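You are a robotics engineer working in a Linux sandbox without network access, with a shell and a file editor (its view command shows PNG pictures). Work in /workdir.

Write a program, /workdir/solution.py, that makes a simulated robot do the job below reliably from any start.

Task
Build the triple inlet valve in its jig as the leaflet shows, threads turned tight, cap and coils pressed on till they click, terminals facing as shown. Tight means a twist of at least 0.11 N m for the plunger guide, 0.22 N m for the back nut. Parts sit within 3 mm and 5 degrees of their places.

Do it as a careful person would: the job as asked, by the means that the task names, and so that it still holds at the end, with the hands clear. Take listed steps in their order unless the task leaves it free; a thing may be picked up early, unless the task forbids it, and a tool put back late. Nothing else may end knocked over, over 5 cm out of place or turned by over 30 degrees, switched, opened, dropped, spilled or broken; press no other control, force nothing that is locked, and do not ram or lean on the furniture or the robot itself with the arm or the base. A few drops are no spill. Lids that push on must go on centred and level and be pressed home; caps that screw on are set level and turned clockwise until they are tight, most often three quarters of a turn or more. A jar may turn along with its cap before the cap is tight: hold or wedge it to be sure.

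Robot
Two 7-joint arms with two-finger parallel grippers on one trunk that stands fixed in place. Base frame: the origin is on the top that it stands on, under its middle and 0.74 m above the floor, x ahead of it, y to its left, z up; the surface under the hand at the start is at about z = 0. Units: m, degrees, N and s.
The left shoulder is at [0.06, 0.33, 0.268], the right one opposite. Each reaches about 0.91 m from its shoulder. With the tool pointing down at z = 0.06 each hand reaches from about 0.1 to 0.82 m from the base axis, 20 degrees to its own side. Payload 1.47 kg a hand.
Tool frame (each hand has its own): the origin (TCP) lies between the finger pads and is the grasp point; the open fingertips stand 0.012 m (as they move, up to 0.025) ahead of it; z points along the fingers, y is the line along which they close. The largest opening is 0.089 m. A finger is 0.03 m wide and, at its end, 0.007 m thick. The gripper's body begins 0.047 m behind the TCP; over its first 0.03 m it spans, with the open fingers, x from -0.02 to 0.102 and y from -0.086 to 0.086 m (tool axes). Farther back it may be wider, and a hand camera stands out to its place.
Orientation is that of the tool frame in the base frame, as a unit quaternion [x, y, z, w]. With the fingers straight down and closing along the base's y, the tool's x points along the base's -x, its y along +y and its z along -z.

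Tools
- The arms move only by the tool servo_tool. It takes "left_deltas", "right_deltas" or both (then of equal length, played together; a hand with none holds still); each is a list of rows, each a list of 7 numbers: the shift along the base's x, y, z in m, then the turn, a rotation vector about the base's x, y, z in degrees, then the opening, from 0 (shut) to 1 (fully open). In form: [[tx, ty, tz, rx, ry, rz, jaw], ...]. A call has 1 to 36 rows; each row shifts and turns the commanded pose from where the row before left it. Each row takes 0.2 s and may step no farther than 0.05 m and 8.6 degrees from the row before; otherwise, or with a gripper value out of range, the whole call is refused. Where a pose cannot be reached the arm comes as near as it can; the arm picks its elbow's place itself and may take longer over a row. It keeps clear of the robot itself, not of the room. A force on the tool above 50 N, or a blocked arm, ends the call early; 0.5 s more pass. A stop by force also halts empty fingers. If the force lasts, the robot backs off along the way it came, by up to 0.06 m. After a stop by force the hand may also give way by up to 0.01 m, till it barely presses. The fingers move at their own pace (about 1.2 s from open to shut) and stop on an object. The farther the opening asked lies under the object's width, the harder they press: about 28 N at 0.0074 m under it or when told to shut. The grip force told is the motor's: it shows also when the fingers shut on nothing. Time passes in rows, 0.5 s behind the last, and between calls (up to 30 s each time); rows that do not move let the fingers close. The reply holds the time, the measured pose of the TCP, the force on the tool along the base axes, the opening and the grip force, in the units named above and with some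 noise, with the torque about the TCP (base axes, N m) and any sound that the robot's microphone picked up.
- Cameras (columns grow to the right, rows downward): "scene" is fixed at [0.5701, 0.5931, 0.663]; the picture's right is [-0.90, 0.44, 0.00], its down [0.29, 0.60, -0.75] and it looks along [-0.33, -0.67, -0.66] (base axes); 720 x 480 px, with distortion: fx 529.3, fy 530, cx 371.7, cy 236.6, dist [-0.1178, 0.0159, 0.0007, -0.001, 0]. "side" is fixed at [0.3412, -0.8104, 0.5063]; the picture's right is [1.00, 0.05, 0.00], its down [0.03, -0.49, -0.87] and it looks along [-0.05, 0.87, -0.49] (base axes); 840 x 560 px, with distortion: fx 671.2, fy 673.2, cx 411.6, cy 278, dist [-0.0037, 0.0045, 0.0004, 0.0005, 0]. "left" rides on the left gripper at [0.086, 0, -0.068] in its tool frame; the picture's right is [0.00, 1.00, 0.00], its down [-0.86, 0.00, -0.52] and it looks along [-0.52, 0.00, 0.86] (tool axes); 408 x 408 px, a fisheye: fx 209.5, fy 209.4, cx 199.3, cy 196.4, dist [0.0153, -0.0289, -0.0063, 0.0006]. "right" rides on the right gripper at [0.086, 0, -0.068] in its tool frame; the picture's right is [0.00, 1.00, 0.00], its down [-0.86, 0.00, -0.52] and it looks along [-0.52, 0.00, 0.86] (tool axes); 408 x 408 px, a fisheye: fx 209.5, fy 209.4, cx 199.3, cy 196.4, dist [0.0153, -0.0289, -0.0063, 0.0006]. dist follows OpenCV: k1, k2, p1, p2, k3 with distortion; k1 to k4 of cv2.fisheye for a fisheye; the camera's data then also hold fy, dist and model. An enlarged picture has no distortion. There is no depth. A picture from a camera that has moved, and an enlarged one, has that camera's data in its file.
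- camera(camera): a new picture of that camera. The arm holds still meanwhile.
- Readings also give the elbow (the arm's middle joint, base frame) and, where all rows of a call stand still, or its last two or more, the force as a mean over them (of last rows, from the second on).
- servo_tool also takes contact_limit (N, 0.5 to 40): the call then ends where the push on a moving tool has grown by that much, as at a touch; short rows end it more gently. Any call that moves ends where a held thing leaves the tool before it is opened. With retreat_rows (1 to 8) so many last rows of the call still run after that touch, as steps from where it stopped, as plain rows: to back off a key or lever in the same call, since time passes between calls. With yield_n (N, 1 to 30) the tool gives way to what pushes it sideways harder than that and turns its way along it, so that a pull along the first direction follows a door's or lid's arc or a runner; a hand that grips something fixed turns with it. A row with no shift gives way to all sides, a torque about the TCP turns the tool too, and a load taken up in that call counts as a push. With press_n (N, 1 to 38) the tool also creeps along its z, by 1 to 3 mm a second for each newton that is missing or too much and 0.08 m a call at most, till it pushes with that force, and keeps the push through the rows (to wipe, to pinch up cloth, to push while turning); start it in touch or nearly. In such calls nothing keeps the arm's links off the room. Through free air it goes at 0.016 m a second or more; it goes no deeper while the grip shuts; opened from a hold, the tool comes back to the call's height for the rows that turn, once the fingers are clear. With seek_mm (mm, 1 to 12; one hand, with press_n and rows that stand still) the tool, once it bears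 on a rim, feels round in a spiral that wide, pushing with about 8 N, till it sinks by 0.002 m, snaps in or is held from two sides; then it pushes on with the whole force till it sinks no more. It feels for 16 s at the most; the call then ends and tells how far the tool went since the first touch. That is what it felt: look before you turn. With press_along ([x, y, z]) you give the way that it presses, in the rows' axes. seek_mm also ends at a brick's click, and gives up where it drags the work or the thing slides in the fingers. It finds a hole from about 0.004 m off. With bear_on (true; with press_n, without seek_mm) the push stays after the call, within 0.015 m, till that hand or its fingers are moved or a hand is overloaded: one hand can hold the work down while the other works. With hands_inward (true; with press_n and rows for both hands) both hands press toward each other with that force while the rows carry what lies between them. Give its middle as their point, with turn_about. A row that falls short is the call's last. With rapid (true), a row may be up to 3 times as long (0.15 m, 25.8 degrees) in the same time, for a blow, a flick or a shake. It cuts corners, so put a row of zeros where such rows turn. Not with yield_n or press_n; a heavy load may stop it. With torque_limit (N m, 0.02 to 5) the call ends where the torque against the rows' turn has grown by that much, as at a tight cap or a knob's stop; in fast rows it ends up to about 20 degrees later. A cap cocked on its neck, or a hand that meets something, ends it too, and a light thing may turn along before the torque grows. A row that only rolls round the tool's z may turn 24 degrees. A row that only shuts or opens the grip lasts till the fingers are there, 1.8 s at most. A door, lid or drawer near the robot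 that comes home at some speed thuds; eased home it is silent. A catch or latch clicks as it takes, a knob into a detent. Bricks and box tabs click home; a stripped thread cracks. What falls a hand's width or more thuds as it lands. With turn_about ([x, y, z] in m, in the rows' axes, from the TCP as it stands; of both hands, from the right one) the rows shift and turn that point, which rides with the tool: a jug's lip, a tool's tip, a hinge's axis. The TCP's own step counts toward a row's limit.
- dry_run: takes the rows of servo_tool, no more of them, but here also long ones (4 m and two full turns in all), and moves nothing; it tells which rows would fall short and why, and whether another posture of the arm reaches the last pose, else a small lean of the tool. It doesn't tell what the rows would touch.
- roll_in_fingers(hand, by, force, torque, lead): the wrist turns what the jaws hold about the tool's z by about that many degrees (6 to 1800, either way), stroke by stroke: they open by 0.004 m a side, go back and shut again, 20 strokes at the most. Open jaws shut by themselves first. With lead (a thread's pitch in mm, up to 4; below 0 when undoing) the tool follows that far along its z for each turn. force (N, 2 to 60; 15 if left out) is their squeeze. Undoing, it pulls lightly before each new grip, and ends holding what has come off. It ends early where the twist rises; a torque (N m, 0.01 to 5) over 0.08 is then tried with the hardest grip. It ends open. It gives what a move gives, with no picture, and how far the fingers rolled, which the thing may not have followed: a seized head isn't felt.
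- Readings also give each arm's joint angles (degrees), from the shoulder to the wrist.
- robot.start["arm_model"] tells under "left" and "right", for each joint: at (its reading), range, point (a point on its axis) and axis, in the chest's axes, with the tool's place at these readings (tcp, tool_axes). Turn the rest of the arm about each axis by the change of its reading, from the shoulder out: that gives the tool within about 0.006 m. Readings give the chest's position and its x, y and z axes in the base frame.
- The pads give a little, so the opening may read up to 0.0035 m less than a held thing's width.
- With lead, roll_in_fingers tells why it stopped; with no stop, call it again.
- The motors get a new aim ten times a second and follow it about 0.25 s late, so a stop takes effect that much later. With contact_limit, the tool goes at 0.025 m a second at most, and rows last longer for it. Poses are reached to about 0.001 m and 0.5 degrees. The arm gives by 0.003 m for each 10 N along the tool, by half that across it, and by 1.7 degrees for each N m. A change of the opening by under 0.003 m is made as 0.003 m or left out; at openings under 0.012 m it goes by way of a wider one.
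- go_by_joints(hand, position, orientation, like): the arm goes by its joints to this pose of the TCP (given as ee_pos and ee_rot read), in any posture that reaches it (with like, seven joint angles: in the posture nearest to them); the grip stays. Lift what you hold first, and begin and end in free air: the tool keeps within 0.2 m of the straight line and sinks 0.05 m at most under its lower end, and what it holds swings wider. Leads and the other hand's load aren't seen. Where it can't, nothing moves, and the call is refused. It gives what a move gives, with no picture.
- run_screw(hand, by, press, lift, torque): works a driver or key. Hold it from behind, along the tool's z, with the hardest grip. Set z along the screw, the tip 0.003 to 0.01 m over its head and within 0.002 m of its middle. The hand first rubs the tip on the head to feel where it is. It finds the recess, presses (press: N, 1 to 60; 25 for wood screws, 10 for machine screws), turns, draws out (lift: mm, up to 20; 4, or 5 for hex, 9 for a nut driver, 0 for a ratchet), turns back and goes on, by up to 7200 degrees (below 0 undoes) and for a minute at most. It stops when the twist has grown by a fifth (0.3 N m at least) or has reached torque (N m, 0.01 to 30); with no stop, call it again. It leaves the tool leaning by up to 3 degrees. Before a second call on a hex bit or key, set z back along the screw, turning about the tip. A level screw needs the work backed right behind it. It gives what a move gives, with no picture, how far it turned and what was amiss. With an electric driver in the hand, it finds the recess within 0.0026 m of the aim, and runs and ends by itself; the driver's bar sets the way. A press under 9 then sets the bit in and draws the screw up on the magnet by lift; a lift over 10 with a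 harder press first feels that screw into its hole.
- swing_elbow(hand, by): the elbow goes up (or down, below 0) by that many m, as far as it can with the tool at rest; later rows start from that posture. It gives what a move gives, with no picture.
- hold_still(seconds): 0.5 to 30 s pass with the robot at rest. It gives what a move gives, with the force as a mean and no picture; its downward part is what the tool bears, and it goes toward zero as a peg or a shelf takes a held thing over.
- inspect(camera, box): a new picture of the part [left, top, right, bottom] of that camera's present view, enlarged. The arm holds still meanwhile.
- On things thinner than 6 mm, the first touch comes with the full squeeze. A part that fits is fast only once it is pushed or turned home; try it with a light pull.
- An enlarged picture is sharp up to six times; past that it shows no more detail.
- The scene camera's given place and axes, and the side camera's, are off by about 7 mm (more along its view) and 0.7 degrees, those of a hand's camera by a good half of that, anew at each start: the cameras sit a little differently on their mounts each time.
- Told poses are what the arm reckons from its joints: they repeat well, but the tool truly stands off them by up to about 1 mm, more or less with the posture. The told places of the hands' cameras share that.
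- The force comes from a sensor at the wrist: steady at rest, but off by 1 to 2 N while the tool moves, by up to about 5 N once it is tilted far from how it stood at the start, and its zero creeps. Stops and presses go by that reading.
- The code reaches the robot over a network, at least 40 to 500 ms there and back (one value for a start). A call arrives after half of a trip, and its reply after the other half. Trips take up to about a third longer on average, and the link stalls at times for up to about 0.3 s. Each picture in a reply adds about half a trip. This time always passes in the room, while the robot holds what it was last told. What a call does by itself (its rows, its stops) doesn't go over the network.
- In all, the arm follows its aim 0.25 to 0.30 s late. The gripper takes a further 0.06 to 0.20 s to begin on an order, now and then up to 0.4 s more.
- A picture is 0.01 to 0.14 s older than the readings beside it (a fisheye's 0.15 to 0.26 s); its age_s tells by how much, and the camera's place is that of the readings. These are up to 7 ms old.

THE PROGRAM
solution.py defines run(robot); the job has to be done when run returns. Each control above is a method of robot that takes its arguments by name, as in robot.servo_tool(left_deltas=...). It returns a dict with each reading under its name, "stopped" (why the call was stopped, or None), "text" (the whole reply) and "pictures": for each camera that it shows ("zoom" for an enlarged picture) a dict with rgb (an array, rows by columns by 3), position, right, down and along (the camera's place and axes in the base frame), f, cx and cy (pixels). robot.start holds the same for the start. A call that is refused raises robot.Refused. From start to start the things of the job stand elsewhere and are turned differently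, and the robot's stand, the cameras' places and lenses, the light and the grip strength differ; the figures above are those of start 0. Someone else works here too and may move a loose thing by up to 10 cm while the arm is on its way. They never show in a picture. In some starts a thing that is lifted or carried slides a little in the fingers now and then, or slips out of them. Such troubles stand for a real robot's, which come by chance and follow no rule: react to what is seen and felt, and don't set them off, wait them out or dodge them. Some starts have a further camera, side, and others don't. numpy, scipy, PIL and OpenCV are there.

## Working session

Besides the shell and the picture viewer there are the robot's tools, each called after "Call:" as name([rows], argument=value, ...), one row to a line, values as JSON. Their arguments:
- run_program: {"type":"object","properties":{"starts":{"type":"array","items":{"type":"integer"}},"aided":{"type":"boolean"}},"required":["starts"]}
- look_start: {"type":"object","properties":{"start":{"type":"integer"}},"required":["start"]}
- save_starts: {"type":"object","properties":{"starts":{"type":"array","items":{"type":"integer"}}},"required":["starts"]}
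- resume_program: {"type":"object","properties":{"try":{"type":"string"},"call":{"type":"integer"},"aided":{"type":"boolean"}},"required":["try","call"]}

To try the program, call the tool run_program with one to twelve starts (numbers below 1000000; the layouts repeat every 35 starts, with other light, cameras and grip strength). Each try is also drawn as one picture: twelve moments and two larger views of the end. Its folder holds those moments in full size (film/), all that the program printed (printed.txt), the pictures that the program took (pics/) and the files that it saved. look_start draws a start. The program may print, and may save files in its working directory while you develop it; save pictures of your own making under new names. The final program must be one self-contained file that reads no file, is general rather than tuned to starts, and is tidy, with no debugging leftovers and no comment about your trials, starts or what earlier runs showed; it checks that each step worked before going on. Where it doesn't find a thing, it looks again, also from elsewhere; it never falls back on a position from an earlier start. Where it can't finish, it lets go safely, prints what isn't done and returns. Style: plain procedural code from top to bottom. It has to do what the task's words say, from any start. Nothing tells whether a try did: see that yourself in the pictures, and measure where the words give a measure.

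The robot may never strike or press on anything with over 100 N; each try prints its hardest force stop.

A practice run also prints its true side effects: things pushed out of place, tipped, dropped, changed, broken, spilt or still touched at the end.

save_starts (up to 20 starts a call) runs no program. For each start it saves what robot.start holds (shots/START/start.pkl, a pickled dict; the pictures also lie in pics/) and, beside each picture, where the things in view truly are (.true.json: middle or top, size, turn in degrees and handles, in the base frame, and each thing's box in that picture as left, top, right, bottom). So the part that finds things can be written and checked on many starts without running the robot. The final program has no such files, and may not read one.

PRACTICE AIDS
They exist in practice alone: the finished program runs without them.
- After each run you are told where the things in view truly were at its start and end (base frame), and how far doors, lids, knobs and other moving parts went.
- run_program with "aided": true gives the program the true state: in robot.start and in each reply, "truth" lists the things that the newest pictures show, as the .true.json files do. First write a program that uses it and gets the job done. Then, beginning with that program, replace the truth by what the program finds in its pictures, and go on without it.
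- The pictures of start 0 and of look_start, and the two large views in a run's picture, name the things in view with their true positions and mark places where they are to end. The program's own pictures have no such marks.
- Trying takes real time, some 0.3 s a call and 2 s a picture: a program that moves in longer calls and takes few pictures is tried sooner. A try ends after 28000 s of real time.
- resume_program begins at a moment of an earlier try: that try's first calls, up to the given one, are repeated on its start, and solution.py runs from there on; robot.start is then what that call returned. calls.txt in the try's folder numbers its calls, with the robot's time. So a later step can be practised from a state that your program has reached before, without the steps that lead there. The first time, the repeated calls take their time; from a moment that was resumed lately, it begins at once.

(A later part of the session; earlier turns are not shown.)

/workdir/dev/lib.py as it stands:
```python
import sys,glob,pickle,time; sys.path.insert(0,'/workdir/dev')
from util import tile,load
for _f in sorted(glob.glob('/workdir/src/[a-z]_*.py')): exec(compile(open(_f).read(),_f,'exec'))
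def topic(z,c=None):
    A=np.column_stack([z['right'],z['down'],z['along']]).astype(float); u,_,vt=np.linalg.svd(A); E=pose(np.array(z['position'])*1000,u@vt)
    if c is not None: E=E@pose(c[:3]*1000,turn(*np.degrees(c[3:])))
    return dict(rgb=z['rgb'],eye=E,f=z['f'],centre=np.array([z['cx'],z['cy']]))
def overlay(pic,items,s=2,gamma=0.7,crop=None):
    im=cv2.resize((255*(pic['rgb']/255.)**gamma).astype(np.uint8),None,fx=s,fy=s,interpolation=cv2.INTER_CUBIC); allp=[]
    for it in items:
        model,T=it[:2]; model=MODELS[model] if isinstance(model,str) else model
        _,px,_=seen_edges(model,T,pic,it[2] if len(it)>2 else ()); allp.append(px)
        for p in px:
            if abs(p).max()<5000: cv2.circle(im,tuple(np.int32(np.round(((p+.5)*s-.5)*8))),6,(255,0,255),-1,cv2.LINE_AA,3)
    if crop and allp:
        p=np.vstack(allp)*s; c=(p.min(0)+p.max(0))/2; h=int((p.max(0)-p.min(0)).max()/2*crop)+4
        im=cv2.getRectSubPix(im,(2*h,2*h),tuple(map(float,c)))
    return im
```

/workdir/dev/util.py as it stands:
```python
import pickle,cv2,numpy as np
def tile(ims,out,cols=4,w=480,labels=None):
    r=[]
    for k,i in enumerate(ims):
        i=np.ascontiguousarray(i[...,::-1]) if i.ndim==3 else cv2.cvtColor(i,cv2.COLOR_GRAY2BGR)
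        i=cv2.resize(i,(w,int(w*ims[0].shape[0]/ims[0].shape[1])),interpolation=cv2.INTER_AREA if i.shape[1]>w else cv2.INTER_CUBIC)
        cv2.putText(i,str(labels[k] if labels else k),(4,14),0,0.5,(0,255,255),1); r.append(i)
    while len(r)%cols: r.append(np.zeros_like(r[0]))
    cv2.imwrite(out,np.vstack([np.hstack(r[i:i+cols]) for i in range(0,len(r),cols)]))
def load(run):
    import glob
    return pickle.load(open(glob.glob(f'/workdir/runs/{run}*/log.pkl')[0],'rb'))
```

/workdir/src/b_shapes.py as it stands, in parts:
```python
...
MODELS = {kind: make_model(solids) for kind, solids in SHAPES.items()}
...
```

```bash
cd /workdir; awk '/=== step 6/,/=== step 9/' runs/019_start0/log.txt | grep -E "fit|w1[0-3]\.| w9\." | cut -c1-150 | sed 's/ T \[[^]]*\]//' | head -50; grep -E "fit (317|319|341|343|291|293)" runs/015_start0/log.txt;  grep -E "fit (223|225|247|249)" runs/014_start0/log.txt
```

```text
   fit 409 diaphragm share 0.76 moved [-0.11 -0.01  0.  ] [0. 0. 0.] [336.4 122.5   0. ]
413 t736 servo l 2  [336.1 122.7  32.6] F [0.9, 0.5, 0.7] w11.2 g2 j7 -15 
   fit 414 diaphragm share 0.62 moved [ 1.6 -0.8  0. ] [ 0. -0.  0.] [336.  122.4  -0. ]
415 t738 servo l 4  [336.7 122.6  88.1] F [0.9, 0.8, 0.2] w11.2 g2 j7 -42 
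416 t742 servo l 17  [352.5 -98.2 117.2] F [0.7, 0.8, 0.3] w11.2 g2 j7 -25 
   fit 417 diaphragm share 0.62 moved [-0.16 -0.02  0.05] [-0.  -0.2  0. ] [352.  -98.4  84.4]
   fit 418 body share 0.51 moved [1.19 0.37 0.  ] [-0.  -0.   0.4] [353.9 -50.6   8. ]
419 t745 servo l 3  [352.9 -98.9  95.1] F [0.7, 0.9, 0.3] w11.2 g2 j7 -27 
420 t746 servo l 3  [352.6 -99.6  85.5] F [0.9, 0.7, 0.4] w11.2 g2 j7 -27 
421 t748 servo l 5 {'contact_limit': 4} [352.5 -99.7  76.9] F [1.4, 0.2, 0.4] w11.2 g2 j7 -28 
   fit 426 diaphragm share 0.40 moved [-0.42  0.35 -0.75] [ 0.  0. -0.] [ 353.6 -100.4   45. ]
   fit 428 diaphragm share 0.46 moved [-0.6   0.46  0.39] [ 0.  0. -0.] [ 353.5 -100.5   43.6]
   fit 433 diaphragm share 0.77 moved [ 0.11  0.   -0.  ] [0. 0. 0.] [436.  105.2   0. ]
437 t772 servo l 2  [435.9 105.   33.1] F [0.3, 0.8, 0.8] w9.7 g5 j7 -56 
   fit 438 diaphragm share 0.41 moved [ 1.35 -0.21 -0.  ] [-0.  0.  0.] [ 4.347e+02  1.049e+02 -2.000e-01]
439 t774 servo l 4  [435.9 104.8  88.1] F [0.8, 0.5, 0.5] w9.7 g5 j7 -48 
440 t777 servo l 14  [353.  -49.1 117.9] F [0.6, 0.8, 0.1] w9.7 g6 j7 -27 
   fit 441 diaphragm share 0.51 moved [ 0.16 -0.06  0.08] [ 0.  -0.2 -0. ] [351.9 -49.7  84.8]
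   fit 442 body share 0.51 moved [0.07 0.54 0.  ] [ 0.  -0.   0.6] [353.5 -50.7   8. ]
443 t779 servo l 3  [352.1 -49.3  94.7] F [0.6, 0.7, 0.3] w9.7 g6 j7 -29 
444 t781 servo l 3  [353.3 -49.7  85.9] F [0.5, 0.8, 0.2] w9.7 g6 j7 -31 
445 t783 servo l 5 {'contact_limit': 4} [353.1 -49.7  77.1] F [1.3, 0.5, 0.6] w9.7 g5 j7 -32 stopped in row 5 (left hand): the 
   fit 450 diaphragm share 0.74 moved [-0.06  0.64 -1.02] [-0.  0. -0.] [352.9 -50.9  45.2]
   fit 452 diaphragm share 0.80 moved [ 0.46  0.62 -2.12] [ 0. -0. -0.] [352.7 -50.5  46.3]
   fit 459 diaphragm share 0.74 moved [0.49 0.29 0.  ] [0. 0. 0.] [183.4 130.1   0. ]
463 t823 servo r 2  [183.1 130.3  33.3] F [0.2, -0.4, 0.8] w11.6 g2 j7 -43 
   fit 464 diaphragm share 0.60 moved [-0.5   0.32  0.  ] [-0.  0. -0.] [182.8 129.3  -0.4]
465 t825 servo r 4  [182.8 130.   88.2] F [-0.1, 0.0, 0.5] w11.6 g2 j7 -38 
466 t829 servo r 17  [354.2  -0.4 118.3] F [-0.3, 0.2, 0.7] w11.6 g2 j7 -20 
   fit 467 diaphragm share 0.62 moved [-0.12  0.    0.08] [0.  0.2 0. ] [353.   -1.1  84.5]
   fit 468 body share 0.52 moved [ 1.22 -1.05 -0.  ] [-0.  -0.  -0.3] [353.6 -49.2   8. ]
469 t831 servo r 3  [353.5   1.2  94.7] F [0.1, 0.0, 0.5] w11.6 g2 j7 -22 
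470 t833 servo r 3  [354.1   2.1  86.7] F [-0.2, -0.2, 0.6] w11.6 g2 j7 -23 
471 t834 servo r 5 {'contact_limit': 4} [354.3   1.5  78.3] F [-0.5, -0.1, 2.9] w11.6 g2 j7 -24 
   fit 476 diaphragm share 0.39 moved [ 0.67  0.34 -2.06] [-0. -0.  0.] [354.3   1.   46.3]
   fit 478 diaphragm share 0.55 moved [ 1.29  0.09 -2.67] [-0.  0.  0.] [353.7   0.8  47.2]
   fit 291 nut share 0.62 moved [ 0.49  1.02 -1.91] [ 0. -0. -0.] [407.5 -50.3  55.9]
   fit 293 nut share 0.62 moved [ 1.    1.22 -2.49] [ 0.  0. -0.] [408.1 -50.1  56.7]
   fit 317 limiter share 0.88 moved [ 0.35 -0.84  1.61] [ 0.  0. -0.] [408.4 -49.2  44.4]
   fit 319 limiter share 0.88 moved [ 0.78 -0.88 -0.45] [ 0. -0. -0.] [408.5 -49.1  46.8]
   fit 341 filter share 0.76 moved [-0.14  0.23  1.77] [ 0. -0.  0.] [408.7 -49.3  55.2]
   fit 343 filter share 0.88 moved [-0.9   0.21  2.46] [-0. -0.  0.] [409.  -49.1  54.4]
   fit 223 body share 0.65 moved [-0.1   0.32 -0.75] [-0.  0. -0.] [353.8 -50.1   8.8]
   fit 225 body share 0.64 moved [-0.03  0.55 -0.49] [ 0. -0. -0.] [353.9 -49.9   8.4]
   fit 247 bracket share 0.75 moved [ 0.69 -0.55 -1.07] [ 0. -0. -0.] [408.2 -49.6  46.1]
   fit 249 bracket share 0.79 moved [ 0.58 -0.77 -0.85] [ 0.  0. -0.] [408.  -50.1  46. ]
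```

```bash
cd /workdir; python3 - <<'E'
exec(open('/workdir/dev/lib.py').read())
f=open('runs/019_start0/fits.pkl','rb'); F={}
while True:
    try: c,k,T,sh,b=pickle.load(f)
    except EOFError: break
    if k=='diaphragm': F[c]=(T,b)
ims=[]
cs=(414,438,441,426,450,452,476,478)
for c in cs:
    p=pickle.load(open('runs/019_start0/cu_%04d.pkl'%c,'rb')); ims.append(overlay(p,[('diaphragm',F[c][0],[(MODELS[n],P) for n,P in F[c][1]])],2,crop=2.2))
tile(ims,'dev/a.png',4,420,[str(c) for c in cs])
E
```

```text
(no output)
```

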